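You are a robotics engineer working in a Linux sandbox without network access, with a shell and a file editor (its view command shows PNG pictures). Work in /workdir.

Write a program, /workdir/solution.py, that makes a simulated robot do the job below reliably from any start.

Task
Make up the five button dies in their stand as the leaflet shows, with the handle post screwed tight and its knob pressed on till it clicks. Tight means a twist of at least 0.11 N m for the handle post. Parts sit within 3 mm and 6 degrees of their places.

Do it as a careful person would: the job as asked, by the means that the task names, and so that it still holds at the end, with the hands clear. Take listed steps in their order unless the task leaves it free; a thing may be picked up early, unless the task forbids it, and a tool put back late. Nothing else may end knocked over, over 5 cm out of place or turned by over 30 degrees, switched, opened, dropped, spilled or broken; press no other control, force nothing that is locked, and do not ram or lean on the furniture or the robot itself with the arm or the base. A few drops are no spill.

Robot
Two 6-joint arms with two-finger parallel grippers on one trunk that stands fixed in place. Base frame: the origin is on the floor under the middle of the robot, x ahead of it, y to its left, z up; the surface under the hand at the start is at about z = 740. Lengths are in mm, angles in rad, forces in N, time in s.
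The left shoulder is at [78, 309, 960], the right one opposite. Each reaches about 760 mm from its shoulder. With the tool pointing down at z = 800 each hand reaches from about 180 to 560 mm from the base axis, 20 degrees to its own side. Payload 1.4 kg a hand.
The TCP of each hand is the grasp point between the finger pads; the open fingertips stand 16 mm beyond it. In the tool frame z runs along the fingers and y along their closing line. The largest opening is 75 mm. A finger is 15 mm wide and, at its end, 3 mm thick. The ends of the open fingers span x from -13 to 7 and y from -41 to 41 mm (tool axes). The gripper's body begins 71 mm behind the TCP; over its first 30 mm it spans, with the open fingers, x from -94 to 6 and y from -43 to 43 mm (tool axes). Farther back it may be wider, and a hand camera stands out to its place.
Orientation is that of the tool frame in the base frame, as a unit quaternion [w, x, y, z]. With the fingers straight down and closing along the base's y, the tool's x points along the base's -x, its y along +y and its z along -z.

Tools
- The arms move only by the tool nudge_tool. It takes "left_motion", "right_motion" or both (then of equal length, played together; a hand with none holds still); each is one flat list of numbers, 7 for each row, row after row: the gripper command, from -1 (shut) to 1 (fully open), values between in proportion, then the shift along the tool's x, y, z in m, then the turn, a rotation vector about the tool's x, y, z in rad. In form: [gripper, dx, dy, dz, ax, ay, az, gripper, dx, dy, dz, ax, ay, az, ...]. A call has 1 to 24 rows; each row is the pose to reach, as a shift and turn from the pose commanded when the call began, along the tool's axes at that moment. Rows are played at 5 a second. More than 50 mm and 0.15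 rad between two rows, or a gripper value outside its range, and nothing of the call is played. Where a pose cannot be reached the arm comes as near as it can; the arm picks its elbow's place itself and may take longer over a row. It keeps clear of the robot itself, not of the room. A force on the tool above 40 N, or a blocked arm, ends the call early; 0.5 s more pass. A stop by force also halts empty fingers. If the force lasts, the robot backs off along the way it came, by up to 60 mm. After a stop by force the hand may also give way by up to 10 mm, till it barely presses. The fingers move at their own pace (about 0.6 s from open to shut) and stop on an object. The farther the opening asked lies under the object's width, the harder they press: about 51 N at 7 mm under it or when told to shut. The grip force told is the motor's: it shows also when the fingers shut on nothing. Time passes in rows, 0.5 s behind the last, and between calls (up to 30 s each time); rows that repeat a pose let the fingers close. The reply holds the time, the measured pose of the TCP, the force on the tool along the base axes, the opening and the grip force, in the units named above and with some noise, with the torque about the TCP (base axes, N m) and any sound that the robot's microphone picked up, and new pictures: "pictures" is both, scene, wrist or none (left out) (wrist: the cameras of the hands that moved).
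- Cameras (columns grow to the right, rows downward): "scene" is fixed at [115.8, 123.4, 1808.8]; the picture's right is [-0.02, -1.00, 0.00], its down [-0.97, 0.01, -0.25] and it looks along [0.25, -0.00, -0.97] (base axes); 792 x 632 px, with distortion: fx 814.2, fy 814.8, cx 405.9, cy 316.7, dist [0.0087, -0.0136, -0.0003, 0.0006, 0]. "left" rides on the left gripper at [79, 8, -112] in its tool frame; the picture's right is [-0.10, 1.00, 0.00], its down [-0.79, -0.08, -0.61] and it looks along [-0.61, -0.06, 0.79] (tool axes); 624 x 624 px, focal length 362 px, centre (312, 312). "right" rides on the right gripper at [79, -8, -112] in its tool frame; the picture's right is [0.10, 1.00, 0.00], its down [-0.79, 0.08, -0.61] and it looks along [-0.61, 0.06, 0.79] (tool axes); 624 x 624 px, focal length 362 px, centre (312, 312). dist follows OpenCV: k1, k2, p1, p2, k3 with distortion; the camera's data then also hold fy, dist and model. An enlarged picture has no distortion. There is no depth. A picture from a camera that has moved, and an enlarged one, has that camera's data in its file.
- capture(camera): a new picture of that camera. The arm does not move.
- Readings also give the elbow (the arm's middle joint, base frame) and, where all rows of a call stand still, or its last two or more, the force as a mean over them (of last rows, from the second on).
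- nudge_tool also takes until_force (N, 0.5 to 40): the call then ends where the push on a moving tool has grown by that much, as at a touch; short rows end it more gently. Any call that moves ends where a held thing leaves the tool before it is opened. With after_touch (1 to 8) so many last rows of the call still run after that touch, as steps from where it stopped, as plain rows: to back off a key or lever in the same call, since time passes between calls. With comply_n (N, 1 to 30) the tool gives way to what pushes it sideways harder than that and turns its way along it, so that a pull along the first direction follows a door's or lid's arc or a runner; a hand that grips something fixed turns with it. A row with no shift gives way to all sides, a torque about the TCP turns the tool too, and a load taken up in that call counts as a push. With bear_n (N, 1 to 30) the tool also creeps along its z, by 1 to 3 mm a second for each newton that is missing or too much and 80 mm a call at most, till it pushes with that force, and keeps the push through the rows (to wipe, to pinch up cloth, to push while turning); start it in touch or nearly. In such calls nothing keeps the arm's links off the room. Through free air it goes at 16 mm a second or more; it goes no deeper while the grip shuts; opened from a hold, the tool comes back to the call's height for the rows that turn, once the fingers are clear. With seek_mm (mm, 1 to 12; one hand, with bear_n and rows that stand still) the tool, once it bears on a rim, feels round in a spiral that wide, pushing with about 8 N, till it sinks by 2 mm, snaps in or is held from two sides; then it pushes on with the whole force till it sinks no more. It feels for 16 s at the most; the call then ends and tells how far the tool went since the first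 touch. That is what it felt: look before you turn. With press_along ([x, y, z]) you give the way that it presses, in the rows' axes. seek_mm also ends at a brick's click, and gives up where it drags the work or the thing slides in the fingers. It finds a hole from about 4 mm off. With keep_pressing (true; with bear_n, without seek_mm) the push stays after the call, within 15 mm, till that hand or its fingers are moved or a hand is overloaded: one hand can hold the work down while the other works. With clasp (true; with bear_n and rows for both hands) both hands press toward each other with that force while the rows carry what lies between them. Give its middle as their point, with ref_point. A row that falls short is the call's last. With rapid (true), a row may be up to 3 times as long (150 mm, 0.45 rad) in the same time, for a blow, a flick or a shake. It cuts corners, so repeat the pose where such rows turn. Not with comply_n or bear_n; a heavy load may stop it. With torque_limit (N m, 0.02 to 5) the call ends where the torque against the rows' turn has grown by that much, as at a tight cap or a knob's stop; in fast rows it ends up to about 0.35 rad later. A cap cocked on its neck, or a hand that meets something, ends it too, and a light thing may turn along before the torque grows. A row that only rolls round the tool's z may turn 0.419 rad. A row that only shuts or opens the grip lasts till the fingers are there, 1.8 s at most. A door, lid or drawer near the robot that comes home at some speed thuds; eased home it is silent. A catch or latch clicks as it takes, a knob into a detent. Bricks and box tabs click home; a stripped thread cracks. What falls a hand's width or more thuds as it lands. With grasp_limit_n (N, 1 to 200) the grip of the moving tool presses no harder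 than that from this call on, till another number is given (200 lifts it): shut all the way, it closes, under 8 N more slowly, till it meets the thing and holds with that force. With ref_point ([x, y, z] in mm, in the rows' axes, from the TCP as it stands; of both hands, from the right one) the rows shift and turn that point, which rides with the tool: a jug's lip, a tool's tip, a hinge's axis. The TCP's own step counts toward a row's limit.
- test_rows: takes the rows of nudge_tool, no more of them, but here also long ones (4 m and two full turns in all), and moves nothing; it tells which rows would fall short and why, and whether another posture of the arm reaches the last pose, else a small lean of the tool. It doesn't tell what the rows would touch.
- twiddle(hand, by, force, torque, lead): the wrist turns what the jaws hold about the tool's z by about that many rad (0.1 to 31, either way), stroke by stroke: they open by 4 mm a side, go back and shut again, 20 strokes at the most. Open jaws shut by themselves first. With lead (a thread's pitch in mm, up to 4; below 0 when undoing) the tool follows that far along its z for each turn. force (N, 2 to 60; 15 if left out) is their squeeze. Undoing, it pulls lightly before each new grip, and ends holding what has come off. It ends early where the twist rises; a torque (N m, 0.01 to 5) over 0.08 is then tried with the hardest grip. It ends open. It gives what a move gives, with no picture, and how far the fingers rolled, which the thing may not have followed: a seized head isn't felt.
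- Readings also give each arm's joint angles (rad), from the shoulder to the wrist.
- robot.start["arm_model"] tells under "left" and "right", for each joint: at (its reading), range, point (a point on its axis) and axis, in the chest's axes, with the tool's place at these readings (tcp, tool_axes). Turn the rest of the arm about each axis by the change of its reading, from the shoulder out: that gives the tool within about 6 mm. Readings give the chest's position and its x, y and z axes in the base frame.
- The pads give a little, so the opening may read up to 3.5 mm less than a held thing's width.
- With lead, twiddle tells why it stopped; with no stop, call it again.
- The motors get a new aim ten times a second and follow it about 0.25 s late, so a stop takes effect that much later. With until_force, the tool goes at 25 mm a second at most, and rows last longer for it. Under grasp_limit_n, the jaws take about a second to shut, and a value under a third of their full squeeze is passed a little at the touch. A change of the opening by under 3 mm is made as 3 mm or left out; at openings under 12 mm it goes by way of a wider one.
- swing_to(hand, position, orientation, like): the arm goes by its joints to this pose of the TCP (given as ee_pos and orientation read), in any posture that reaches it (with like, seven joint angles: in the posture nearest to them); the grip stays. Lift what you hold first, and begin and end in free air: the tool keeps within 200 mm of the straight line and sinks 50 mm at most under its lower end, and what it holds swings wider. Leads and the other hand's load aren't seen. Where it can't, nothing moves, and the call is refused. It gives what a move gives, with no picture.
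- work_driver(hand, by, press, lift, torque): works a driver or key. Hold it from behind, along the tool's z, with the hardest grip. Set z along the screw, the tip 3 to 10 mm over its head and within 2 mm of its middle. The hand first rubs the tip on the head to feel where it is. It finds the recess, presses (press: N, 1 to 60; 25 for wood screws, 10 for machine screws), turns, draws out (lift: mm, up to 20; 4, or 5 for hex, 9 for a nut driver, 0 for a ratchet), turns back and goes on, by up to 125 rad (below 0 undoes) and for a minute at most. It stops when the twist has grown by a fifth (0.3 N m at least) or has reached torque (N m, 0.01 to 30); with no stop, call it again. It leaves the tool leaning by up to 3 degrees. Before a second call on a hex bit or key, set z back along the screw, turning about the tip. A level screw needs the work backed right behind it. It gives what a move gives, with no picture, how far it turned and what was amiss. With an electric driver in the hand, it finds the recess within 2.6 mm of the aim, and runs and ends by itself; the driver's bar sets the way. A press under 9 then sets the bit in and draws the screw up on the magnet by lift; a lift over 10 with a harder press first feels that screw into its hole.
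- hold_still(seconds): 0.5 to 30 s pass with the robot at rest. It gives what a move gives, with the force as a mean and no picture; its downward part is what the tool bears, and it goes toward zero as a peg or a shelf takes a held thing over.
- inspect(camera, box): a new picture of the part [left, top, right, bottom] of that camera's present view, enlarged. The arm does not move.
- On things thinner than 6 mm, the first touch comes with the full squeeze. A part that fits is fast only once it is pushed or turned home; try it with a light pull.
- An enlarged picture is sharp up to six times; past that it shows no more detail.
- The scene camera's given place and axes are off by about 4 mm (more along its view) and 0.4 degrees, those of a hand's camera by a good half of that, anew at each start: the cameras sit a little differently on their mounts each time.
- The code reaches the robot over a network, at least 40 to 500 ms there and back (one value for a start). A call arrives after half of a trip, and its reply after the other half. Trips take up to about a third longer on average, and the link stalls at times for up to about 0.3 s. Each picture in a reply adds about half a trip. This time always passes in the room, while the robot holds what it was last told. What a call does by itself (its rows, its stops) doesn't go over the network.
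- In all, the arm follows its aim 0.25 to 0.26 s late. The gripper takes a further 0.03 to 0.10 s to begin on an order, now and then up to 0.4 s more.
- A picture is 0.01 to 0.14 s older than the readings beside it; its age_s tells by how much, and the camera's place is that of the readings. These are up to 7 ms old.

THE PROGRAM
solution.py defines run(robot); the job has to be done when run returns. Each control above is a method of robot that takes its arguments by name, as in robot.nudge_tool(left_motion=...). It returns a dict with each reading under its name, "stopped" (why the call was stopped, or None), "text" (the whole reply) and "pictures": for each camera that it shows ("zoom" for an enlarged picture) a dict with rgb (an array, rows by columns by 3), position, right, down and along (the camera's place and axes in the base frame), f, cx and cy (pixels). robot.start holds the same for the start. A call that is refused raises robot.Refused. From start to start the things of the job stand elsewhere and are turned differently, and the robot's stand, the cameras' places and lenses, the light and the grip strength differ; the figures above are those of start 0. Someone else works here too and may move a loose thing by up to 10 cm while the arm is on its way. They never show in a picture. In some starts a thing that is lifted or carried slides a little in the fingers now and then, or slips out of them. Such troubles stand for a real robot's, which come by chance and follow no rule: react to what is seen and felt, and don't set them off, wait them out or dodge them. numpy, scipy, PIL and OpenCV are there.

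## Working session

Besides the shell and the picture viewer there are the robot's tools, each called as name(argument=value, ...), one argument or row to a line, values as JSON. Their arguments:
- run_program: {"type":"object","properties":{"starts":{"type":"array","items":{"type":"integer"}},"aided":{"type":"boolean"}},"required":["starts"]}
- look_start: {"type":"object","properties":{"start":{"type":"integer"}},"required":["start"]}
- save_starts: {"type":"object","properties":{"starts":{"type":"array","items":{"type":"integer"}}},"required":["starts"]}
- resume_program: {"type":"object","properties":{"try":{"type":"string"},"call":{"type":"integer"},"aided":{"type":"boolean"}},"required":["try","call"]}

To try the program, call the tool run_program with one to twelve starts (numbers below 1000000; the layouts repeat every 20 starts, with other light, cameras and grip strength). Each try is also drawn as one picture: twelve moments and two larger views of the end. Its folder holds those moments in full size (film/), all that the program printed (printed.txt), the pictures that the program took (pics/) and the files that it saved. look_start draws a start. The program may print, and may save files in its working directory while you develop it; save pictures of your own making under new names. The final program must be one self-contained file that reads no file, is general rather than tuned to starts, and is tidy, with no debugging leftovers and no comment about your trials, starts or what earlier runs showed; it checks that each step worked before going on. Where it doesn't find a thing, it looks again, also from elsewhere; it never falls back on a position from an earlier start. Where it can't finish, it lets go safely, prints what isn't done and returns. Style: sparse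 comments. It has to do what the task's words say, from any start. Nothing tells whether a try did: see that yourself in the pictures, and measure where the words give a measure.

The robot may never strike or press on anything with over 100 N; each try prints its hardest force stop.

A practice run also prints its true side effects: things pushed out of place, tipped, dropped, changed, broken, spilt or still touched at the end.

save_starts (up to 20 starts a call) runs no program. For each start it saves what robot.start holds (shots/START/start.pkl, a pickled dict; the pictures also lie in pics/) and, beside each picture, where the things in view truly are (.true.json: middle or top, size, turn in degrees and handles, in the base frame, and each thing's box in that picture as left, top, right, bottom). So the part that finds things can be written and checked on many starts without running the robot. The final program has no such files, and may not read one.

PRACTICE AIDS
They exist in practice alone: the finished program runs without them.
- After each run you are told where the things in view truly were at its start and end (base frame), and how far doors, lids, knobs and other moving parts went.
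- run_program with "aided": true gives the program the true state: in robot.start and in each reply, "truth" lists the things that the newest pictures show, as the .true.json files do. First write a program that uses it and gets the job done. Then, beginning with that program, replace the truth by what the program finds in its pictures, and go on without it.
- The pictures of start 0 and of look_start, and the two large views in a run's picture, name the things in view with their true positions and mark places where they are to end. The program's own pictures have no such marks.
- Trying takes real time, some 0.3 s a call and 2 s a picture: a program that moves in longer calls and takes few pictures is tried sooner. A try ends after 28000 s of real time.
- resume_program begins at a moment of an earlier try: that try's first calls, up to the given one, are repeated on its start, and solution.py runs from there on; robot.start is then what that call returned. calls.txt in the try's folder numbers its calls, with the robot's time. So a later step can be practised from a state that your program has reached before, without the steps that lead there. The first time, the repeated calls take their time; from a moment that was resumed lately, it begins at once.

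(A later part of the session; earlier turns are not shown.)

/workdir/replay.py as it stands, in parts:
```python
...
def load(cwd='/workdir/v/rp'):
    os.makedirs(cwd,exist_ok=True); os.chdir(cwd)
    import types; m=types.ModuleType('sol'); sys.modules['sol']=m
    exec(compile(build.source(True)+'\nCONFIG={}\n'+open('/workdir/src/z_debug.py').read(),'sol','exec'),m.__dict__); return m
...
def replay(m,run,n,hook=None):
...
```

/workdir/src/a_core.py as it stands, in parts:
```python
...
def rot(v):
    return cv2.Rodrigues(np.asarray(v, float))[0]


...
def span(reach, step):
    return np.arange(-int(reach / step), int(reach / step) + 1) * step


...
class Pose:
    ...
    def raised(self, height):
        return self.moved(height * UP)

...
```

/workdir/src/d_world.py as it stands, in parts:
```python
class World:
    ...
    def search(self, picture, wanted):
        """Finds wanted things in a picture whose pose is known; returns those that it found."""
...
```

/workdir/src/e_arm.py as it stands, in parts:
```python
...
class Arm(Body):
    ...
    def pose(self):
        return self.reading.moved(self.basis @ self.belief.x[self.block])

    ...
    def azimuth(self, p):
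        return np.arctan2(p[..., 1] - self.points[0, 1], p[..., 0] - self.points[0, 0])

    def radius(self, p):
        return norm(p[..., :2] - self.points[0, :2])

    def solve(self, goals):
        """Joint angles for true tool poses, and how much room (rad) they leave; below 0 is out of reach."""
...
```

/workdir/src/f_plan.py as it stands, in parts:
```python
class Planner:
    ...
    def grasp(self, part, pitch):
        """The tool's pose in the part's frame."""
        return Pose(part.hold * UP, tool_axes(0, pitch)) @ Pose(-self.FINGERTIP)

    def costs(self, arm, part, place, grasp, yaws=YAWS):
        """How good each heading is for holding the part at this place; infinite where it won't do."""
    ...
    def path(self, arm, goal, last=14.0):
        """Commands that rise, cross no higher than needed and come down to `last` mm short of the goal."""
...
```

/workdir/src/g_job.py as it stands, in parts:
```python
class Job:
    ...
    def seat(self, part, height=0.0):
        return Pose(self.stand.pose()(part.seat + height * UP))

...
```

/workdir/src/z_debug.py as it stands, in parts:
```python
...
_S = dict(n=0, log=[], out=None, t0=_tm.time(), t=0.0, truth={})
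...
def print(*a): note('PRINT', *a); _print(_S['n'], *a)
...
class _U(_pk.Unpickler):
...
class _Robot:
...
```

run_program(
  starts=[1,2,3,4,5,6,7,8,9,10],
)

```text
start 1: the program ran to its end; ended at 1081 s after 442 calls; force stops 0; side effects: none; picture: runs/018_start1/film.png
truly, at the start (base frame, mm): die stand middle [365.0, 30.0, 759.0], turned 89.0 degrees; smallest anvil middle [270.0, 309.0, 758.0], turned -85.0 degrees; smallest brass sleeve middle [243.0, -247.0, 759.0], turned -82.0 degrees; yellow plunger middle [445.0, -370.0, 762.0], turned -82.0 degrees; small anvil middle [335.0, -235.0, 758.0], turned -82.0 degrees; small brass sleeve middle [356.0, 390.0, 759.0], turned -85.0 degrees; green plunger middle [441.0, 471.0, 762.0], turned -85.0 degrees; medium anvil middle [362.0, 316.0, 758.0], turned -85.0 degrees; medium brass sleeve middle [426.0, -223.0, 759.0], turned -82.0 degrees; red plunger middle [350.0, 464.0, 762.0], turned -85.0 degrees; large anvil middle [354.0, -382.0, 758.0], turned -82.0 degrees; large brass sleeve middle [264.0, 383.0, 759.0], turned -85.0 degrees; blue plunger middle [344.0, -308.0, 762.0], turned -82.0 degrees; largest anvil middle [447.0, 397.0, 758.0], turned -85.0 degrees; largest brass sleeve middle [253.0, -320.0, 759.0], turned -82.0 degrees; black plunger middle [453.0, 324.0, 762.0], turned -85.0 degrees
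truly, at the end (base frame, mm): die stand middle [365.0, 29.0, 759.0], turned 89.0 degrees; smallest brass sleeve middle [416.0, -10.0, 793.0], turned -173.0 degrees; yellow plunger middle [416.0, -10.0, 813.0], turned -7.0 degrees; small brass sleeve middle [418.0, 66.0, 793.0], turned -100.0 degrees; green plunger middle [418.0, 66.0, 813.0], turned -176.0 degrees; medium brass sleeve middle [347.0, 90.0, 793.0], turned -22.0 degrees; red plunger middle [346.0, 90.0, 813.0], turned 169.0 degrees; large brass sleeve middle [302.0, 31.0, 793.0], turned 80.0 degrees; blue plunger middle [302.0, 31.0, 813.0], turned -7.0 degrees; largest brass sleeve middle [344.0, -31.0, 793.0], turned 67.0 degrees; black plunger middle [344.0, -31.0, 813.0], turned -159.0 degrees; handle post middle [365.0, 29.0, 814.0], turned 38.0 degrees; handle knob middle [365.0, 29.0, 867.0], turned 38.0 degrees; cream die tray middle [356.0, 390.0, 746.0], turned -85.0 degrees; grey die tray middle [344.0, -308.0, 746.0], turned -82.0 degrees
438 FAILED knob not seated

start 2: the program ran to its end; ended at 501 s after 187 calls; force stops 0; side effects: die anvil is still touched; picture: runs/018_start2/film.png
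truly, at the start (base frame, mm): die stand middle [341.0, 228.0, 759.0], turned 166.0 degrees; smallest anvil middle [258.0, 417.0, 758.0], turned -87.0 degrees; smallest brass sleeve middle [255.0, -78.0, 759.0], turned -94.0 degrees; yellow plunger middle [429.0, -238.0, 762.0], turned -94.0 degrees; small anvil middle [346.0, -84.0, 758.0], turned -94.0 degrees; small brass sleeve middle [347.0, 496.0, 759.0], turned -87.0 degrees; green plunger middle [435.0, 574.0, 762.0], turned -87.0 degrees; medium anvil middle [350.0, 422.0, 758.0], turned -87.0 degrees; medium brass sleeve middle [438.0, -90.0, 759.0], turned -94.0 degrees; red plunger middle [343.0, 570.0, 762.0], turned -87.0 degrees; large anvil middle [337.0, -232.0, 758.0], turned -94.0 degrees; large brass sleeve middle [255.0, 491.0, 759.0], turned -87.0 degrees; blue plunger middle [342.0, -158.0, 762.0], turned -94.0 degrees; largest anvil middle [438.0, 500.0, 758.0], turned -87.0 degrees; largest brass sleeve middle [250.0, -152.0, 759.0], turned -94.0 degrees; black plunger middle [442.0, 426.0, 762.0], turned -87.0 degrees
truly, at the end (base frame, mm): die stand middle [341.0, 228.0, 759.0], turned 166.0 degrees; smallest anvil middle [258.0, 417.0, 758.0], turned -87.0 degrees; smallest brass sleeve middle [255.0, -78.0, 759.0], turned -94.0 degrees; yellow plunger middle [429.0, -238.0, 762.0], turned -94.0 degrees; small anvil middle [346.0, -84.0, 758.0], turned -94.0 degrees; small brass sleeve middle [347.0, 496.0, 759.0], turned -87.0 degrees; green plunger middle [435.0, 574.0, 762.0], turned -87.0 degrees; medium anvil middle [350.0, 422.0, 758.0], turned -87.0 degrees; medium brass sleeve middle [438.0, -90.0, 759.0], turned -94.0 degrees; red plunger middle [343.0, 570.0, 762.0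], turned -87.0 degrees; large anvil middle [278.0, 12.0, 754.0], turned -34.0 degrees; large brass sleeve middle [255.0, 491.0, 759.0], turned -87.0 degrees; blue plunger middle [342.0, -158.0, 762.0], turned -94.0 degrees; largest anvil middle [395.0, 194.0, 780.0], turned -147.0 degrees; largest brass sleeve middle [250.0, -152.0, 759.0], turned -94.0 degrees; black plunger middle [442.0, 426.0, 762.0], turned -87.0 degrees
186 no room to put the blue anvil
186 FAILED blue anvil still held
187 Not finished: still held

start 3: the program ran to its end; ended at 928 s after 593 calls; force stops 2, the hardest at 45 N; side effects: die anvil is still touched; picture: runs/018_start3/film.png
truly, at the start (base frame, mm): die stand middle [278.0, 159.0, 759.0], turned 62.0 degrees; smallest anvil middle [207.0, 427.0, 758.0], turned -93.0 degrees; smallest brass sleeve middle [206.0, -47.0, 759.0], turned -96.0 degrees; yellow plunger middle [372.0, -215.0, 762.0], turned -96.0 degrees; small anvil middle [297.0, -57.0, 758.0], turned -96.0 degrees; small brass sleeve middle [303.0, 496.0, 759.0], turned -93.0 degrees; green plunger middle [398.0, 565.0, 762.0], turned -93.0 degrees; medium anvil middle [298.0, 422.0, 758.0], turned -93.0 degrees; medium brass sleeve middle [389.0, -68.0, 759.0], turned -96.0 degrees; red plunger middle [307.0, 570.0, 762.0], turned -93.0 degrees; large anvil middle [281.0, -204.0, 758.0], turned -96.0 degrees; large brass sleeve middle [211.0, 501.0, 759.0], turned -93.0 degrees; blue plunger middle [289.0, -131.0, 762.0], turned -96.0 degrees; largest anvil middle [394.0, 491.0, 758.0], turned -93.0 degrees; largest brass sleeve middle [198.0, -121.0, 759.0], turned -96.0 degrees; black plunger middle [390.0, 417.0, 762.0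], turned -93.0 degrees
truly, at the end (base frame, mm): die stand middle [278.0, 158.0, 759.0], turned 62.0 degrees; smallest anvil middle [207.0, 427.0, 758.0], turned -93.0 degrees; smallest brass sleeve middle [206.0, -47.0, 759.0], turned -96.0 degrees; yellow plunger middle [372.0, -215.0, 762.0], turned -96.0 degrees; small brass sleeve middle [303.0, 496.0, 759.0], turned -93.0 degrees; green plunger middle [398.0, 565.0, 762.0], turned -93.0 degrees; medium anvil middle [298.0, 422.0, 758.0], turned -93.0 degrees; medium brass sleeve middle [346.0, -106.0, 759.0], turned -97.0 degrees; red plunger middle [307.0, 570.0, 762.0], turned -93.0 degrees; large anvil middle [279.0, -205.0, 758.0], turned -96.0 degrees; large brass sleeve middle [211.0, 501.0, 759.0], turned -93.0 degrees; blue plunger middle [289.0, -131.0, 762.0], turned -96.0 degrees; largest anvil middle [232.0, 113.0, 780.0], turned 162.0 degrees; largest brass sleeve middle [198.0, -121.0, 759.0], turned -96.0 degrees; black plunger middle [390.0, 417.0, 762.0], turned -93.0 degrees; handle knob middle [189.0, -194.0, 759.0], turned -96.0 degrees
85 the fingers missed the post
110 the hand did not get over the post
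134 the hand did not get over the post
158 the hand did not get over the post
182 the hand did not get over the post
196 the right arm was stopped: stopped in row 2 (right hand): the force on the tool passed its limit at 45 N (the readings are from after the stop) (forearm on the other arm); the commanded pose is now the measured one
202 the post is not where it was
373 the left arm was stopped: stopped in row 3 (right hand): the force on the tool passed its limit at 40 N (the readings are from after the stop) (hand on the other arm); the commanded pose is now the measured one
373 FAILED post the post could not be fitted
592 no room to put the blue anvil
592 FAILED blue anvil still held
593 Not finished: still held

start 4: the program ran to its end; ended at 565 s after 240 calls; force stops 0; side effects: none; picture: runs/018_start4/film.png
truly, at the start (base frame, mm): die stand middle [373.0, 104.0, 759.0], turned 91.0 degrees; smallest anvil middle [291.0, 323.0, 758.0], turned -87.0 degrees; smallest brass sleeve middle [316.0, -145.0, 759.0], turned -97.0 degrees; small anvil middle [407.0, -157.0, 758.0], turned -97.0 degrees; small brass sleeve middle [380.0, 402.0, 759.0], turned -87.0 degrees; green plunger middle [468.0, 480.0, 762.0], turned -87.0 degrees; medium anvil middle [383.0, 328.0, 758.0], turned -87.0 degrees; medium brass sleeve middle [499.0, -169.0, 759.0], turned -97.0 degrees; red plunger middle [376.0, 476.0, 762.0], turned -87.0 degrees; large anvil middle [388.0, -303.0, 758.0], turned -97.0 degrees; large brass sleeve middle [288.0, 397.0, 759.0], turned -87.0 degrees; blue plunger middle [398.0, -230.0, 762.0], turned -97.0 degrees; largest anvil middle [472.0, 406.0, 758.0], turned -87.0 degrees; largest brass sleeve middle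 [306.0, -218.0, 759.0], turned -97.0 degrees; black plunger middle [475.0, 332.0, 762.0], turned -87.0 degrees; handle post middle [489.0, -242.0, 794.0], turned -97.0 degrees
truly, at the end (base frame, mm): die stand middle [372.0, 104.0, 759.0], turned 91.0 degrees; smallest anvil middle [425.0, 67.0, 780.0], turned -87.0 degrees; smallest brass sleeve middle [316.0, -145.0, 759.0], turned -97.0 degrees; yellow plunger middle [479.0, -315.0, 762.0], turned -97.0 degrees; small anvil middle [423.0, 143.0, 780.0], turned 24.0 degrees; small brass sleeve middle [380.0, 402.0, 759.0], turned -87.0 degrees; green plunger middle [468.0, 480.0, 762.0], turned -87.0 degrees; medium brass sleeve middle [499.0, -169.0, 759.0], turned -97.0 degrees; red plunger middle [376.0, 476.0, 762.0], turned -87.0 degrees; large anvil middle [308.0, 103.0, 780.0], turned 53.0 degrees; large brass sleeve middle [288.0, 397.0, 759.0], turned -87.0 degrees; blue plunger middle [398.0, -230.0, 762.0], turned -97.0 degrees; largest anvil middle [353.0, 43.0, 780.0], turned -162.0 degrees; largest brass sleeve middle [306.0, -218.0, 759.0], turned -97.0 degrees; black plunger middle [475.0, 332.0, 762.0], turned -87.0 degrees; handle post middle [372.0, 104.0, 814.0], turned 23.0 degrees
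180 FAILED red anvil not seated
239 FAILED yellow anvil not seated
240 Not finished: not seated

start 5: the program ran to its end; ended at 1000 s after 415 calls; force stops 0; side effects: none; picture: runs/018_start5/film.png
truly, at the start (base frame, mm): die stand middle [339.0, 171.0, 759.0], turned 109.0 degrees; smallest anvil middle [258.0, 437.0, 758.0], turned -93.0 degrees; smallest brass sleeve middle [233.0, -58.0, 759.0], turned -91.0 degrees; yellow plunger middle [415.0, -208.0, 762.0], turned -91.0 degrees; small anvil middle [325.0, -59.0, 758.0], turned -91.0 degrees; small brass sleeve middle [354.0, 506.0, 759.0], turned -93.0 degrees; green plunger middle [450.0, 574.0, 762.0], turned -93.0 degrees; medium anvil middle [350.0, 432.0, 758.0], turned -93.0 degrees; medium brass sleeve middle [417.0, -60.0, 759.0], turned -91.0 degrees; red plunger middle [359.0, 580.0, 762.0], turned -93.0 degrees; large anvil middle [323.0, -207.0, 758.0], turned -91.0 degrees; large brass sleeve middle [262.0, 511.0, 759.0], turned -93.0 degrees; blue plunger middle [324.0, -133.0, 762.0], turned -91.0 degrees; largest anvil middle [446.0, 500.0, 758.0], turned -93.0 degrees; largest brass sleeve middle [232.0, -132.0, 759.0], turned -91.0 degrees; black plunger middle [442.0, 426.0, 762.0], turned -93.0 degrees
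truly, at the end (base frame, mm): die stand middle [339.0, 171.0, 759.0], turned 109.0 degrees; smallest brass sleeve middle [400.0, 152.0, 793.0], turned -30.0 degrees; yellow plunger middle [399.0, 151.0, 812.0], turned -15.0 degrees; small brass sleeve middle [375.0, 223.0, 793.0], turned -107.0 degrees; green plunger middle [376.0, 223.0, 813.0], turned -169.0 degrees; medium anvil middle [300.0, 222.0, 780.0], turned -33.0 degrees; medium brass sleeve middle [417.0, -60.0, 759.0], turned -91.0 degrees; red plunger middle [359.0, 580.0, 762.0], turned -93.0 degrees; large brass sleeve middle [279.0, 150.0, 793.0], turned 87.0 degrees; blue plunger middle [279.0, 150.0, 813.0], turned -106.0 degrees; largest brass sleeve middle [340.0, 107.0, 793.0], turned -63.0 degrees; black plunger middle [340.0, 107.0, 813.0], turned -168.0 degrees; handle post middle [339.0, 171.0, 814.0], turned -30.0 degrees; handle knob middle [339.0, 171.0, 867.0], turned -30.0 degrees; cream die tray middle [354.0, 506.0, 746.0], turned -93.0 degrees; grey die tray middle [324.0, -133.0, 746.0], turned -91.0 degrees
186 FAILED red anvil not seated

start 6: the program ran to its end; ended at 336 s after 133 calls; force stops 0; side effects: die anvil is still touched; picture: runs/018_start6/film.png
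truly, at the start (base frame, mm): die stand middle [425.0, 116.0, 759.0], turned -155.0 degrees; smallest anvil middle [290.0, 368.0, 758.0], turned -97.0 degrees; smallest brass sleeve middle [286.0, -127.0, 759.0], turned -80.0 degrees; yellow plunger middle [493.0, -241.0, 762.0], turned -80.0 degrees; small anvil middle [377.0, -111.0, 758.0], turned -80.0 degrees; small brass sleeve middle [391.0, 429.0, 759.0], turned -97.0 degrees; green plunger middle [491.0, 491.0, 762.0], turned -97.0 degrees; medium anvil middle [381.0, 356.0, 758.0], turned -97.0 degrees; medium brass sleeve middle [467.0, -95.0, 759.0], turned -80.0 degrees; red plunger middle [400.0, 503.0, 762.0], turned -97.0 degrees; large anvil middle [403.0, -257.0, 758.0], turned -80.0 degrees; large brass sleeve middle [299.0, 441.0, 759.0], turned -97.0 degrees; blue plunger middle [390.0, -184.0, 762.0], turned -80.0 degrees; largest anvil middle [482.0, 417.0, 758.0], turned -97.0 degrees; largest brass sleeve middle [299.0, -200.0, 759.0], turned -80.0 degrees; black plunger middle [472.0, 344.0, 762.0], turned -97.0 degrees
truly, at the end (base frame, mm): die stand middle [425.0, 116.0, 759.0], turned -155.0 degrees; smallest anvil middle [290.0, 368.0, 758.0], turned -97.0 degrees; smallest brass sleeve middle [286.0, -127.0, 759.0], turned -80.0 degrees; yellow plunger middle [493.0, -241.0, 762.0], turned -80.0 degrees; small anvil middle [377.0, -111.0, 758.0], turned -80.0 degrees; small brass sleeve middle [391.0, 429.0, 759.0], turned -97.0 degrees; green plunger middle [491.0, 491.0, 762.0], turned -97.0 degrees; medium anvil middle [381.0, 356.0, 758.0], turned -97.0 degrees; medium brass sleeve middle [467.0, -95.0, 759.0], turned -80.0 degrees; red plunger middle [400.0, 503.0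, 762.0], turned -97.0 degrees; large anvil middle [403.0, -257.0, 758.0], turned -80.0 degrees; large brass sleeve middle [299.0, 441.0, 759.0], turned -97.0 degrees; blue plunger middle [390.0, -184.0, 762.0], turned -80.0 degrees; largest anvil middle [482.0, 417.0, 758.0], turned -97.0 degrees; largest brass sleeve middle [299.0, -200.0, 759.0], turned -80.0 degrees; black plunger middle [472.0, 344.0, 762.0], turned -97.0 degrees
132 no room to put the black anvil
132 FAILED black anvil still held
133 Not finished: still held

start 7: the program ran to its end; ended at 1210 s after 537 calls; force stops 0; side effects: none; picture: runs/018_start7/film.png
truly, at the start (base frame, mm): die stand middle [439.0, 61.0, 759.0], turned -22.0 degrees; smallest anvil middle [298.0, 348.0, 758.0], turned -93.0 degrees; smallest brass sleeve middle [318.0, -141.0, 759.0], turned -90.0 degrees; yellow plunger middle [502.0, -289.0, 762.0], turned -90.0 degrees; small anvil middle [410.0, -141.0, 758.0], turned -90.0 degrees; small brass sleeve middle [394.0, 418.0, 759.0], turned -93.0 degrees; green plunger middle [490.0, 487.0, 762.0], turned -93.0 degrees; medium anvil middle [390.0, 344.0, 758.0], turned -93.0 degrees; medium brass sleeve middle [502.0, -141.0, 759.0], turned -90.0 degrees; red plunger middle [398.0, 491.0, 762.0], turned -93.0 degrees; large anvil middle [410.0, -289.0, 758.0], turned -90.0 degrees; large brass sleeve middle [302.0, 422.0, 759.0], turned -93.0 degrees; blue plunger middle [410.0, -215.0, 762.0], turned -90.0 degrees; largest anvil middle [486.0, 413.0, 758.0], turned -93.0 degrees; largest brass sleeve middle [318.0, -215.0, 759.0], turned -90.0 degrees; black plunger middle [482.0, 339.0, 762.0], turned -93.0 degrees
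truly, at the end (base frame, mm): die stand middle [439.0, 61.0, 759.0], turned -22.0 degrees; smallest anvil middle [385.0, 26.0, 780.0], turned 101.0 degrees; smallest brass sleeve middle [385.0, 27.0, 793.0], turned -105.0 degrees; yellow plunger middle [385.0, 27.0, 812.0], turned -74.0 degrees; small brass sleeve middle [454.0, -1.0, 793.0], turned -166.0 degrees; green plunger middle [453.0, -2.0, 812.0], turned -168.0 degrees; medium brass sleeve middle [502.0, 56.0, 793.0], turned -15.0 degrees; red plunger middle [502.0, 56.0, 813.0], turned -153.0 degrees; large brass sleeve middle [462.0, 120.0, 793.0], turned -107.0 degrees; blue plunger middle [462.0, 120.0, 813.0], turned -30.0 degrees; largest brass sleeve middle [390.0, 101.0, 793.0], turned -75.0 degrees; black plunger middle [390.0, 101.0, 813.0], turned -139.0 degrees; handle post middle [439.0, 61.0, 817.0], turned -122.0 degrees; handle knob middle [318.0, -289.0, 759.0], turned -90.0 degrees; cream die tray middle [394.0, 417.0, 746.0], turned -93.0 degrees; grey die tray middle [410.0, -215.0, 746.0], turned -90.0 degrees
150 FAILED post the post does not come tight

start 8: the program ran to its end; ended at 377 s after 146 calls; force stops 0; side effects: die anvil is still touched; picture: runs/018_start8/film.png
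truly, at the start (base frame, mm): die stand middle [348.0, 165.0, 759.0], turned -15.0 degrees; smallest anvil middle [296.0, 424.0, 758.0], turned -89.0 degrees; smallest brass sleeve middle [303.0, -83.0, 759.0], turned -84.0 degrees; yellow plunger middle [502.0, -211.0, 762.0], turned -84.0 degrees; small anvil middle [395.0, -73.0, 758.0], turned -84.0 degrees; small brass sleeve middle [387.0, 499.0, 759.0], turned -89.0 degrees; green plunger middle [478.0, 574.0, 762.0], turned -89.0 degrees; medium anvil middle [388.0, 425.0, 758.0], turned -89.0 degrees; medium brass sleeve middle [486.0, -64.0, 759.0], turned -84.0 degrees; red plunger middle [386.0, 573.0, 762.0], turned -89.0 degrees; large anvil middle [410.0, -220.0, 758.0], turned -84.0 degrees; large brass sleeve middle [295.0, 498.0, 759.0], turned -89.0 degrees; blue plunger middle [402.0, -147.0, 762.0], turned -84.0 degrees; largest anvil middle [479.0, 500.0, 758.0], turned -89.0 degrees; largest brass sleeve middle [311.0, -156.0, 759.0], turned -84.0 degrees; black plunger middle [480.0, 426.0, 762.0], turned -89.0 degrees
truly, at the end (base frame, mm): die stand middle [347.0, 165.0, 759.0], turned -15.0 degrees; smallest anvil middle [296.0, 424.0, 758.0], turned -89.0 degrees; smallest brass sleeve middle [303.0, -83.0, 759.0], turned -84.0 degrees; yellow plunger middle [502.0, -211.0, 762.0], turned -84.0 degrees; small anvil middle [395.0, -73.0, 758.0], turned -84.0 degrees; small brass sleeve middle [387.0, 499.0, 759.0], turned -89.0 degrees; green plunger middle [478.0, 574.0, 762.0], turned -89.0 degrees; medium anvil middle [388.0, 425.0, 758.0], turned -89.0 degrees; medium brass sleeve middle [486.0, -64.0, 759.0], turned -84.0 degrees; red plunger middle [386.0, 573.0, 762.0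], turned -89.0 degrees; large anvil middle [410.0, -220.0, 758.0], turned -84.0 degrees; large brass sleeve middle [295.0, 498.0, 759.0], turned -89.0 degrees; blue plunger middle [402.0, -147.0, 762.0], turned -84.0 degrees; largest anvil middle [479.0, 498.0, 758.0], turned -89.0 degrees; largest brass sleeve middle [311.0, -156.0, 759.0], turned -84.0 degrees; black plunger middle [480.0, 426.0, 762.0], turned -89.0 degrees
145 no room to put the black anvil
145 FAILED black anvil still held
146 Not finished: still held

start 9: the program ran to its end; ended at 450 s after 165 calls; force stops 0; side effects: none; picture: runs/018_start9/film.png
truly, at the start (base frame, mm): die stand middle [321.0, 194.0, 759.0], turned 84.0 degrees; smallest anvil middle [205.0, 381.0, 758.0], turned -93.0 degrees; smallest brass sleeve middle [180.0, -90.0, 759.0], turned -88.0 degrees; yellow plunger middle [370.0, -231.0, 762.0], turned -88.0 degrees; small anvil middle [272.0, -86.0, 758.0], turned -88.0 degrees; small brass sleeve middle [301.0, 450.0, 759.0], turned -93.0 degrees; green plunger middle [397.0, 519.0, 762.0], turned -93.0 degrees; medium anvil middle [297.0, 376.0, 758.0], turned -93.0 degrees; medium brass sleeve middle [364.0, -83.0, 759.0], turned -88.0 degrees; red plunger middle [305.0, 524.0, 762.0], turned -93.0 degrees; large anvil middle [278.0, -234.0, 758.0], turned -88.0 degrees; large brass sleeve middle [209.0, 455.0, 759.0], turned -93.0 degrees; blue plunger middle [275.0, -160.0, 762.0], turned -88.0 degrees; largest anvil middle [393.0, 445.0, 758.0], turned -93.0 degrees; largest brass sleeve middle [183.0, -164.0, 759.0], turned -88.0 degrees; black plunger middle [389.0, 371.0, 762.0], turned -93.0 degrees
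truly, at the end (base frame, mm): die stand middle [321.0, 194.0, 759.0], turned 84.0 degrees; smallest anvil middle [205.0, 381.0, 758.0], turned -93.0 degrees; smallest brass sleeve middle [180.0, -90.0, 759.0], turned -88.0 degrees; yellow plunger middle [370.0, -231.0, 762.0], turned -88.0 degrees; small anvil middle [272.0, -86.0, 758.0], turned -88.0 degrees; small brass sleeve middle [301.0, 450.0, 759.0], turned -93.0 degrees; green plunger middle [397.0, 519.0, 762.0], turned -93.0 degrees; medium anvil middle [297.0, 376.0, 758.0], turned -93.0 degrees; medium brass sleeve middle [364.0, -83.0, 759.0], turned -88.0 degrees; red plunger middle [305.0, 524.0, 762.0], turned -93.0 degrees; large anvil middle [278.0, -234.0, 758.0], turned -88.0 degrees; large brass sleeve middle [209.0, 455.0, 759.0], turned -93.0 degrees; blue plunger middle [275.0, -160.0, 762.0], turned -88.0 degrees; largest anvil middle [393.0, 445.0, 758.0], turned -93.0 degrees; largest brass sleeve middle [183.0, -164.0, 759.0], turned -88.0 degrees; black plunger middle [389.0, 371.0, 762.0], turned -93.0 degrees
165 Not finished: not found: tray, knob

start 10: the program ran to its end; ended at 405 s after 155 calls; force stops 0; side effects: die anvil is still touched; picture: runs/018_start10/film.png
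truly, at the start (base frame, mm): die stand middle [429.0, 112.0, 759.0], turned 80.0 degrees; smallest anvil middle [316.0, 382.0, 758.0], turned -91.0 degrees; smallest brass sleeve middle [290.0, -104.0, 759.0], turned -82.0 degrees; yellow plunger middle [492.0, -225.0, 762.0], turned -82.0 degrees; small anvil middle [381.0, -91.0, 758.0], turned -82.0 degrees; small brass sleeve middle [410.0, 454.0, 759.0], turned -91.0 degrees; green plunger middle [503.0, 525.0, 762.0], turned -91.0 degrees; medium anvil middle [408.0, 380.0, 758.0], turned -91.0 degrees; medium brass sleeve middle [472.0, -79.0, 759.0], turned -82.0 degrees; red plunger middle [411.0, 528.0, 762.0], turned -91.0 degrees; large anvil middle [401.0, -238.0, 758.0], turned -82.0 degrees; large brass sleeve middle [318.0, 456.0, 759.0], turned -91.0 degrees; blue plunger middle [391.0, -165.0, 762.0], turned -82.0 degrees; largest anvil middle [501.0, 451.0, 758.0], turned -91.0 degrees; largest brass sleeve middle [300.0, -177.0, 759.0], turned -82.0 degrees; black plunger middle [500.0, 377.0, 762.0], turned -91.0 degrees
truly, at the end (base frame, mm): die stand middle [429.0, 112.0, 759.0], turned 80.0 degrees; smallest anvil middle [316.0, 382.0, 758.0], turned -91.0 degrees; smallest brass sleeve middle [290.0, -104.0, 759.0], turned -82.0 degrees; yellow plunger middle [492.0, -225.0, 762.0], turned -82.0 degrees; small anvil middle [381.0, -91.0, 758.0], turned -82.0 degrees; small brass sleeve middle [410.0, 454.0, 759.0], turned -91.0 degrees; green plunger middle [503.0, 525.0, 762.0], turned -91.0 degrees; medium anvil middle [408.0, 380.0, 758.0], turned -91.0 degrees; medium brass sleeve middle [472.0, -79.0, 759.0], turned -82.0 degrees; red plunger middle [411.0, 528.0, 762.0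], turned -91.0 degrees; large anvil middle [401.0, -240.0, 758.0], turned -83.0 degrees; large brass sleeve middle [318.0, 456.0, 759.0], turned -91.0 degrees; blue plunger middle [391.0, -165.0, 762.0], turned -82.0 degrees; largest anvil middle [399.0, 55.0, 780.0], turned 148.0 degrees; largest brass sleeve middle [300.0, -177.0, 759.0], turned -82.0 degrees; black plunger middle [500.0, 377.0, 762.0], turned -91.0 degrees
154 no room to put the blue anvil
154 FAILED blue anvil still held
155 Not finished: still held
```

```bash
cd /workdir; grep -c SLIP runs/018_*/notes.txt; grep -h END runs/018_*/notes.txt; for k in 2 6 8 10; do echo "--- $k"; tail -12 runs/018_start$k/notes.txt | cut -c1-190; done
```

```text
runs/018_start1/notes.txt:0
runs/018_start10/notes.txt:0
runs/018_start2/notes.txt:0
runs/018_start3/notes.txt:0
runs/018_start4/notes.txt:0
runs/018_start5/notes.txt:0
runs/018_start6/notes.txt:0
runs/018_start7/notes.txt:0
runs/018_start8/notes.txt:0
runs/018_start9/notes.txt:0
 442 END sim 1081 real 1261 cpu 64 rss 913
 155 END sim 404 real 438 cpu 27 rss 645
 187 END sim 500 real 552 cpu 35 rss 877
 593 END sim 928 real 1119 cpu 85 rss 830
 240 END sim 564 real 648 cpu 41 rss 810
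 415 END sim 1000 real 1147 cpu 68 rss 824
 133 END sim 336 real 387 cpu 25 rss 700
 537 END sim 1210 real 1323 cpu 83 rss 713
 146 END sim 376 real 409 cpu 33 rss 849
 165 END sim 450 real 384 cpu 47 rss 753
--- 2
 176 route blue anvil left 1.40 10.00 None [1.37 5.19]
 179 went right 38 lag [-0.49 -1.93 -1.17] off [ 0.55  1.42 -1.05]
 182 went left 35 lag [-4.56  1.96 -2.97] off [ 4.6  -1.82  0.35]
 183 look left tray:86/0.3 a1:63 a3:53 s4:95/0.1 p1:81/0.2 [-0.4 -0.4  1. ] [ 0.2 -0.2  0.1]
 184 at grasp off [-0.97  0.52 -2.51] lag [-3.13  2.11 -0.79]
 185 gap 31.90 33.00
 186 look left tray:88/0.2 a1:63 a3:42/0.3 [-0.  -0.1 -0.5] [-0.  0.  0.]
 186 in hand [-1.17  0.14 12.91] [-0.17 -0.01 -0.99]
 186 PRINT no room to put the blue anvil
 186 PRINT FAILED blue anvil still held
 187 PRINT Not finished: still held
 187 END sim 500 real 552 cpu 35 rss 877
--- 6
 125 ===== black anvil sim 319 real 370 cpu 23
 125 route black anvil left 1.90 10.00 None [1.93  inf]
 128 went left 26 lag [-1.97  0.75 -4.05] off [ 1.74 -0.91  1.91]
 129 look left tray:86/0.3 a0:69 s3:83/0.5 p0:70 p2:61/0.6 p3:69/0.5 [1.2 0.1 0. ] [-0.1  0.1 -0.3]
 130 at grasp off [-0.32  0.93 -0.95] lag [ 0.34 -0.87 -1.63]
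 131 gap 37.10 38.00
 132 look left tray:86/0.2 a0:68 s3:69 p0:75 p2:59/0.3 p3:68/0.4 [ 0.5 -0.3 -0.5] [0.  0.1 0. ]
 132 in hand [-0.41 -0.22 13.16] [-0.17  0.01 -0.99]
 132 PRINT no room to put the black anvil
 132 PRINT FAILED black anvil still held
 133 PRINT Not finished: still held
 133 END sim 336 real 387 cpu 25 rss 700
--- 8
 138 ===== black anvil sim 359 real 392 cpu 31
 138 route black anvil left 2.60 20.00 None [2.62  inf]
 141 went left 29 lag [-4.17  0.28 -3.7 ] off [3.82 0.01 1.86]
 142 look left tray:84/0.3 a0:76 a2:58/0.3 s3:78/0.3 p0:80 p2:75/0.2 p3:70 [-2.9  0.7 -2.2] [-0.2  0.3  0.2]
 143 at grasp off [ 0.83  0.18 -0.2 ] lag [-0.3  -0.21 -2.06]
 144 gap 37.00 38.00
 145 look left tray:69/0.2 a0:74 a2:44/0.1 s3:65/0.5 p0:77 p2:87/0.1 p3:69 [-0.1 -0.7 -0.6] [-0.  -0.  -0.1]
 145 in hand [ 0.49 -0.09 13.83] [-0.34 -0.01 -0.94]
 145 PRINT no room to put the black anvil
 145 PRINT FAILED black anvil still held
 146 PRINT Not finished: still held
 146 END sim 376 real 409 cpu 33 rss 849
--- 10
 145 route blue anvil right 4.30 20.00 None [ inf 4.26]
 148 went left 40 lag [-0.28  0.68 -0.89] off [ 0.5   0.88 -1.85]
 150 went right 24 lag [ 0.24 -2.31 -3.47] off [-0.29  2.29  0.92]
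 151 look right stand:61/0.1 tray:76/0.3 a1:71 a3:61 s0:80/0.4 s2:73/0.6 p1:77 p4:74 knob:92/0.4 [-0.9  0.7 -1.8] [0.8 0.2 0.4]
 152 at grasp off [-0.   -0.51 -2.4 ] lag [ 0.26 -1.9  -1.37]
 153 gap 31.90 33.00
 154 look right stand:67/0.0 tray:78/0.2 a1:62 a3:63/0.5 s0:87/0.1 s2:74 p1:71 p4:71 knob:63/0.5 [ 0.3 -0.9 -0.2] [ 0.1 -0.1 -0.2]
 154 in hand [ 0.22  0.02 13.25] [-0.35  0.   -0.94]
 154 PRINT no room to put the blue anvil
 154 PRINT FAILED blue anvil still held
 155 PRINT Not finished: still held
 155 END sim 404 real 438 cpu 27 rss 645
```

```bash
cd /workdir && echo --1; tail -24 runs/018_start1/notes.txt | cut -c1-190; echo --4; grep -B9 FAILED runs/018_start4/notes.txt | cut -c1-190; echo --5; grep -B9 FAILED runs/018_start5/notes.txt | cut -c1-190; grep -h "seated?" runs/018_*/notes.txt | awk '{print $NF, $3,$4}' | sort -n | head -20
```

```text
--1
 418 look right tray:83/0.3 knob:84 [-0.3  0.4 -0.5] [ 0.  -0.2 -0.2]
 419 at grasp off [ 0.43 -0.29  0.09] lag [-1.17 -0.06 -2.87]
 420 gap 38.30 40.00
 421 look right tray:79/0.3 knob:79 [-0.1 -0.9 -1.4] [ 0.  -0.1 -0.1]
 421 in hand [ 0.74  0.06 14.33] [-0.14  0.   -0.99]
 424 went right 39 lag [-0.31  0.13 -4.86] off [0.49 0.04 3.61]
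 425 look right stand:85/0.4 tray:78/0.1 post:80 s0:67/0.1 s1:71/0.4 s2:75/0.5 s4:70/0.6 p0:77 p1:81 p2:89 p4:79 knob:72 [-0.4  1.  -0.1] [ 0.1  0.  -0. ]
 425 in hand [ 1.22  0.09 14.05] [-0.12  0.02 -0.99]
 427 look right stand:86/0.3 post:76 s0:65/0.1 s1:77/0.4 s2:76/0.5 s4:76/0.6 p0:75 p1:82 p2:90 p4:82 knob:74 [-0.   0.3  0.2] [-0.1 -0.1 -0. ]
 427 above seen [0.37 0.1  2.19] 0.61
 428 pushed [ 1.06  0.91 -5.75] [-0.1  0.8  0. ]
 429 press [1.25 0.81 1.75] [-1.2 -1.3  2.4] [-1.48 -0.69 -6.65]
 430 press [1.38 1.02 1.03] [1.  2.1 4.6] [ -1.58  -0.89 -10.95]
 431 press [1.46 1.1  0.49] [1.9 3.  5.7] [ -1.58  -0.89 -15.45]
 432 press [ 1.31  1.4  -0.  ] [1.9 2.4 7.7] [ -1.48  -1.19 -19.95]
 433 press [ 1.3   1.45 -0.53] [2.5 3.9 9.9] [ -1.38  -1.19 -24.45]
 434    text nudge_tool heard: snap
 434 press [ 0.78  0.88 -1.42] [ 2.8  5.4 11.1] [ -0.88  -0.69 -28.55]
 435 eased [ 0.51  0.26 -0.2 ] [-8.  -6.8 -3. ] [-0.68 -0.09 -5.2 ]
 438 look right stand:85/0.3 tray:80/0.2 post:83/0.4 s0:64/0.1 s1:70/0.4 s2:72/0.5 s3:65/0.2 s4:73/0.5 p0:75 p1:79 p2:90 p3:71 p4:83 knob:81 [-0.1 -0.2 -0. ] [ 0.1  0.1 -0.2]
 438 seated? knob [ 0.03 -0.1   2.27] 2.48 0.81
 438 PRINT FAILED knob not seated
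 442 went right 38 lag [-1.24 -0.33 -3.42] off [ 1.48 -0.15  0.94]
 442 END sim 1081 real 1261 cpu 64 rss 913
--4
 173 look left stand:79/0.5 post:74 a0:72/0.3 a1:73 a2:71 a4:64 [-0.2  0.2  0. ] [0.1 0.  0.1]
 173 above seen [-1.98 -0.21  0.51] 0.17
 174 pushed [ 0.26 -0.21 -2.83] [0.2 1.3 3. ]
 175 look left stand:79/0.5 post:71 a0:74/0.2 a1:81 a2:74 a4:68 [-0.1 -0.2  0.4] [-0.1 -0.1 -0.1]
 175 blocked [ 0.08 -0.69 -2.54]
 176 pushed [ 0.46  0.76 -5.06] [-0.4  0.4  1.6]
 177 home [ 0.19  1.14 -0.98] [-0.7  1.1  3.6]
 180 look left stand:80/0.5 post:76 a0:72/0.3 a1:73 a2:77 a4:65 [-0.1 -0.5 -0.3] [-0.  0. -0.]
 180 seated? red anvil [ 0.13  0.11 -2.06] 1.14 0.77
 180 PRINT FAILED red anvil not seated
--
 231 went left 27 lag [ 0.32  0.71 -3.31] off [-0.22 -1.28  0.95]
 232 look left stand:78/0.3 post:74 a0:66 a1:77/0.1 a3:71 a4:53 s4:88/0.2 p1:88/0.5 [-0.1  0.9 -0.8] [0.  0.1 0.2]
 232 in hand [ 1.29 -0.02 15.29] [-0.17 -0.   -0.99]
 234 look left stand:80/0.3 post:75 a0:66 a1:77/0.1 a3:72 a4:64 s4:94/0.1 p1:85/0.2 [-0.   0.1  0.3] [-0.1 -0.   0.1]
 234 above seen [-0.46  0.41  1.62] 0.40
 235 pushed [ 0.1  -1.24 -5.52] [-1.   1.2  1. ]
 236 home [ 0.13 -1.08 -0.76] [0.  0.3 2.2]
 239 look left stand:77/0.3 post:76 a0:66 a1:81/0.1 a3:73 a4:70 s4:96/0.2 p1:86/0.3 [-0.  -0.3 -0.7] [ 0.1 -0.  -0.1]
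 239 seated? yellow anvil [ 0.23 -0.18 -1.99] 2.55 0.70
 239 PRINT FAILED yellow anvil not seated
--5
 179 look left stand:81/0.5 post:76 a0:69/0.3 a1:81 a2:75 [0.2 0.3 0.1] [0.  0.1 0.1]
 179 above seen [ 0.07 -0.05  1.35] 0.26
 180 pushed [ 0.55 -0.37 -2.96] [1.5 2.1 4.4]
 181 look left stand:82/0.5 post:74 a0:63/0.2 a1:84 a2:76 [-0.1  0.1  0.2] [ 0.  -0.1  0.1]
 181 blocked [ 0.31 -0.16 -2.83]
 182 pushed [-0.02 -0.06 -8.04] [2.8 1.6 0.2]
 183 home [ 0.09  0.35 -0.84] [0.5 0.3 2.2]
 186 look left stand:84/0.5 post:76 a0:75/0.3 a1:79 a2:79 [ 0.  -0.3 -0.6] [-0.  -0.  -0.1]
 186 seated? red anvil [ 0.21  0.14 -2.13] 1.55 0.79
 186 PRINT FAILED red anvil not seated
0.64 red sleeve
0.66 blue anvil
0.66 green anvil
0.67 yellow sleeve
0.68 green anvil
0.68 green sleeve
0.69 red anvil
0.69 yellow anvil
0.70 yellow anvil
0.72 black anvil
0.72 yellow plunger
0.72 yellow plunger
0.73 post [-0.04
0.74 black plunger
0.74 yellow anvil
0.75 black anvil
0.75 black plunger
0.75 blue sleeve
0.76 green anvil
0.76 post [-0.21
```

```bash
cd /workdir && echo --7; awk '$1>=30 && $1<=150' runs/018_start7/notes.txt | cut -c1-170 | head -90
```

```text
--7
  32 went right 33 lag [ 1.52 -2.02 -2.31] off [-1.83  2.77 -0.03]
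  33 look right stand:70/0.3 post:73 [ 7.8 -3.8 -3.4] [-1.  -0.6  0.4]
  33 in hand [-0.62  0.05 18.88] [-0.01  0.   -1.  ]
  36 lower -0.20 [2.3 3.  2.1] [-0.32 -0.23 -3.97]
  37 set down [ 2.11 -2.32  1.73] [ 0.3  1.4 -0.2]
  39 route post left 2.30 0.00 None [2.33 7.32]
  42 went right 37 lag [-0.35 -0.05 -3.08] off [-0.23  0.45  1.17]
  45 went left 33 lag [-1.17 -1.16 -2.44] off [1.41 1.03 0.  ]
  46 look left stand:81 post:79 a3:74/0.5 [-3.  -0.2 -1.6] [-0.3  0.2 -0. ]
  47 at grasp off [ 1.1  -3.06  0.35] lag [-1.31  0.96 -2.95]
  48 gap 24.80 26.00
  49 look left stand:76/0.2 post:79 [-1.2  1.1 -0.6] [0.4 0.1 0.1]
  49 in hand [ 2.1   0.16 15.  ] [-0.01 -0.01 -1.  ]
  52 went left 31 lag [-0.67 -0.55 -2.74] off [ 1.88 -0.1   0.94]
  53 look left stand:82 post:77 s2:79 [-1.5  1.2 -1.8] [ 0.1 -0.1 -0.1]
  53 in hand [ 2.19  0.1  14.88] [-0.01 -0.01 -1.  ]
  55 look left stand:82 post:79 s2:82/0.6 [-0.1  0.4 -0.3] [ 0.  -0.   0.1]
  55 above seen [-1.34  0.97 -0.82] 0.46
  56 pushed [-0.71  0.16 -5.53] [-1.3  0.5 -0.9]
  59 look left stand:82 post:79 a3:41/0.3 s2:88/0.4 [-0.6 -0.8  0.4] [-0.  -0.  -0.1]
  59 stroke 0 -1.60 -2.35 False [ 0.08 -0.26  4.8 ] 0.34 [-0.04  0.06  0.07]
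  62 gap 24.40 26.00
  63 look left stand:84 post:81 [-0.9 -1.  -1.8] [ 0.1  0.2 -0.1]
  63 in hand [ 3.01  0.02 14.17] [-0.01 -0.01 -1.  ]
  65 look left stand:83 post:78 a3:47/0.3 s2:87/0.4 [-0.4 -0.2  0.6] [-0.  -0.1  0. ]
  65 stroke 1 -1.60 -2.35 False [ 0.11 -0.21  4.74] 0.30 [0.01 0.06 0.06]
  68 gap 24.80 26.00
  69 look left stand:84 post:81 [-0.5 -0.7 -1. ] [0.1 0.  0. ]
  69 in hand [ 2.3  -0.06 14.86] [-0.01  0.   -1.  ]
  71 look left stand:82 post:81 a3:46/0.3 s2:88/0.4 [-0.3 -0.   0.2] [ 0.  0. -0.]
  71 stroke 2 -1.60 -2.35 False [ 0.1  -0.27  4.61] 0.30 [-0.05  0.11  0.02]
  74 gap 24.60 26.00
  75 look left stand:84 post:80 [-0.3 -0.2 -0.7] [-0.   0.   0.1]
  75 in hand [ 0.67 -0.02 15.46] [-0.01 -0.   -1.  ]
  77 look left stand:82 post:79 a3:57/0.3 s2:87/0.5 [0.  0.2 0.2] [-0.  -0.1 -0. ]
  77 stroke 3 -1.60 -2.35 False [ 0.08 -0.13  4.31] 0.36 [-0.04  0.11  0.1 ]
  80 gap 24.60 26.00
  81 look left stand:83 post:80 [-0.3 -0.6 -1. ] [-0.   0.1 -0.1]
  81 in hand [ 1.88 -0.08 14.9 ] [-0.01 -0.   -1.  ]
  83 look left stand:82 post:81 a3:49/0.3 s2:88/0.5 [-0.5  0.   0.4] [ 0.  0. -0.]
  83 stroke 4 -1.60 -2.35 False [ 0.08 -0.24  4.31] 0.32 [0.04 0.19 0.06]
  86 gap 24.80 26.00
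  87 look left stand:85 post:81 [-0.2  0.  -0.6] [-0.   0.1  0. ]
  87 in hand [ 1.91 -0.   15.3 ] [-0.01 -0.01 -1.  ]
  89 look left stand:83 post:79 a3:45/0.3 s2:87/0.5 [-0.5 -0.3  0.2] [ 0.1 -0.1 -0. ]
  89 stroke 5 -1.60 -2.35 False [ 0.12 -0.3   4.07] 0.38 [-0.08 -0.12  0.05]
  92 gap 24.20 26.00
  93 look left stand:84 post:81 [-0.7 -0.3 -0.7] [-0.   0.1  0. ]
  93 in hand [ 2.32 -0.05 15.74] [-0.01 -0.   -1.  ]
  95 look left stand:82 post:79 a3:50/0.3 s2:87/0.4 [-0.2  0.   0.3] [ 0.1 -0.1 -0. ]
  95 stroke 6 -1.60 -2.35 False [ 0.15 -0.2   3.79] 0.37 [-0.08 -0.04  0.01]
  98 gap 24.80 26.00
  99 look left stand:84 post:82 [-0.3 -0.3 -0.6] [-0.   0.1 -0. ]
  99 in hand [ 2.15 -0.04 15.65] [-0.01 -0.   -1.  ]
 101 look left stand:82 post:79 a3:38/0.3 s2:89/0.4 [0.1 0.4 0.2] [-0.  -0.1 -0. ]
 101 stroke 7 -1.60 -2.35 False [ 0.07 -0.19  3.76] 0.40 [0.12 0.34 0.05]
 104 gap 24.40 26.00
 105 look left stand:85 post:81 [-0.3 -0.1 -0.3] [0. 0. 0.]
 105 in hand [ 2.02 -0.07 14.4 ] [-0.01  0.   -1.  ]
 107 look left stand:82 post:80 a3:45/0.3 s2:86/0.4 [-0.   0.1  0.3] [ 0.1 -0.   0. ]
 107 stroke 8 -1.60 -2.35 False [ 0.11 -0.32  3.77] 0.35 [-0.05  0.02  0.  ]
 110 gap 24.80 26.00
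 111 look left stand:83 post:80 [-0.2  0.  -0.5] [-0.1 -0.  -0. ]
 111 in hand [ 2.08 -0.03 15.72] [-0.01 -0.   -1.  ]
 113 look left stand:82 post:79 a3:53/0.3 s2:90/0.4 [0.1 0.1 0. ] [-0.   0.   0.1]
 113 stroke 9 -1.45 -2.35 False [ 0.09 -0.19  3.37] 0.38 [-0.02  0.09  0.08]
 116 gap 24.20 26.00
 117 look left stand:84 post:81 [-0.3 -0.3 -0.1] [-0.  -0.1 -0. ]
 117 in hand [ 2.13 -0.1  15.47] [-0.01  0.   -1.  ]
 119 look left stand:82 post:80 a3:45/0.3 s2:89/0.4 [0.3 0.5 0.1] [-0.1  0.  -0.1]
 119 stroke 10 -1.60 -2.35 False [ 0.14 -0.17  3.38] 0.30 [-0.02  0.09  0.07]
 122 gap 24.80 26.00
 123 look left stand:84 post:81 [ 0.   0.1 -0.2] [ 0.1  0.  -0.1]
 123 in hand [ 1.86 -0.03 15.73] [-0.01 -0.   -1.  ]
 125 look left stand:82 post:78 a3:47/0.3 s2:89/0.4 [0.4 0.4 0.1] [ 0.  -0.1 -0. ]
 125 stroke 11 -1.60 -2.35 False [ 0.09 -0.11  2.99] 0.43 [0.04 0.12 0.05]
 128 gap 24.60 26.00
 129 look left stand:85 post:77 [-0.1 -0.  -0.1] [ 0.   0.1 -0.1]
 129 in hand [ 1.18 -0.07 14.65] [-0.01 -0.   -1.  ]
 131 look left stand:82 post:77 a3:44/0.3 s2:88/0.4 [0.  0.  0.1] [-0.  0. -0.]
 131 stroke 12 -1.60 -2.35 False [ 0.09 -0.24  3.13] 0.27 [-0.01  0.07  0.07]
 134 gap 24.60 26.00
 135 look left stand:84 post:81 [-0.2  0.1 -0.2] [ 0.1 -0.  -0.1]
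 135 in hand [ 0.79 -0.04 14.15] [-0.01 -0.   -1.  ]
 137 look left stand:83 post:79 a3:50/0.3 s2:89/0.4 [0.1 0.  0.1] [-0.  0. -0.]
 137 stroke 13 -1.60 -2.35 False [ 0.08 -0.21  2.92] 0.34 [-0.01  0.08  0.  ]
 140 gap 24.80 26.00
 141 look left stand:85 post:80 [-0.   0.3 -0.2] [-0. -0.  0.]
 141 in hand [ 1.56 -0.04 15.76] [-0.01 -0.   -1.  ]
 143 look left stand:82 post:78 a3:48/0.3 s2:89/0.4 [-0.1  0.1  0.2] [-0.  -0.1 -0. ]
```

```bash
cd /workdir && grep -h "stroke 0" runs/018_*/notes.txt | cut -c1-100; grep -h "seated?" runs/018_*/notes.txt | awk '{print $3,$4,$0}' | python3 -c "
import sys,re,numpy as np,collections
d=collections.defaultdict(list)
for l in sys.stdin:
    m=re.search(r'seated\? (.*) \[(.*)\] (\S+) (\S+)',l); d[m[1].split()[-1]].append([*map(float,m[2].split()),float(m[3]),float(m[4])])
for k,v in d.items():
    v=np.array(v); print(k,len(v),'mean',v.mean(0).round(2),'sd',v.std(0).round(2),'max',np.abs(v).max(0))
"
cat > /tmp/q.py <<'E'
import sys; sys.path.insert(0,'/workdir')
import replay,pickle,numpy as np
m=replay.load()
class R: start={}; Refused=Exception
m._S['robot']=m._Robot(R)
job=m._U(open('/workdir/runs/018_start7/cp0150.pkl','rb')).load()
post=job.world.parts[0]; P=job.planner
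print(job.world.leaflet.pose().p)
for arm in job.arms:
    foot=job.seat(post); g=P.grasp(post,0)
    yaws=arm.azimuth(foot.p)+m.span(1.8,.15)
    tools=[foot@m.Pose(R=m.rot(y*m.UP))@g for y in yaws]
    q,room=arm.solve(tools+[t.raised(60) for t in tools])
    print(arm.side,arm.radius(foot.p)); print(room.reshape(2,-1)); print(q[[0,12,24,25,37,49]]); print(arm.limits.T)
    print(P.costs(arm,post,foot,g,yaws))
E
python3 /tmp/q.py
```

```text
  40 stroke 0 2.62 -0.98 False [-0.14  0.03  4.16] 0.33 [-0.12  0.03  0.04]
  58 stroke 0 1.33 -2.27 False [-0.43 -0.1   4.99] 0.20 [0.09 0.38 0.05]
  78 stroke 0 1.55 -2.05 False [-0.22  0.12  4.4 ] 0.34 [-0.15 -0.4   0.04]
  47 stroke 0 2.92 -0.68 False [-0.06 -0.39  3.89] 0.75 [-0.2   0.31  0.07]
  53 stroke 0 1.25 -2.35 False [-0.33  0.07  4.68] 0.45 [-0.14  0.    0.07]
  58 stroke 0 1.36 -2.24 False [-0.16 -0.01  4.62] 0.36 [0.15 0.36 0.05]
  57 stroke 0 1.33 -2.27 False [0.02 0.2  4.65] 0.41 [-0.02  0.27  0.  ]
  59 stroke 0 -1.60 -2.35 False [ 0.08 -0.26  4.8 ] 0.34 [-0.04  0.06  0.07]
  78 stroke 0 1.34 -2.26 False [ 0.1  -0.15  4.38] 0.36 [-0.28 -0.14  0.07]
post 7 mean [-0.08  0.03  0.22  0.22  0.78] sd [0.16 0.17 0.53 0.12 0.03] max [0.31 0.33 0.9  0.43 0.81]
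anvil 23 mean [-0.02 -0.05 -0.67  1.06  0.76] sd [0.18 0.21 0.98 0.69 0.06] max [0.47 0.45 2.13 2.55 0.84]
sleeve 14 mean [ 0.01  0.11 -0.16  0.56  0.78] sd [0.31 0.24 0.31 0.42 0.07] max [0.66 0.49 0.64 1.64 0.89]
plunger 14 mean [ 0.03  0.16 -0.24  0.62  0.81] sd [0.23 0.39 0.62 0.29 0.06] max [0.48 0.89 1.66 1.24 0.9 ]
knob 2 mean [-0.14 -0.11  1.08  2.37  0.79] sd [0.16 0.   1.19 0.12 0.02] max [0.3  0.11 2.27 2.48 0.81]Traceback (most recent call last):
  File "/tmp/q.py", line 6, in <module>
    job=m._U(open('/workdir/runs/018_start7/cp0150.pkl','rb')).load()
             ~~~~^^^^^^^^^^^^^^^^^^^^^^^^^^^^^^^^^^^^^^^^^^^^
FileNotFoundError: [Errno 2] No such file or directory: '/workdir/runs/018_start7/cp0150.pkl'
```

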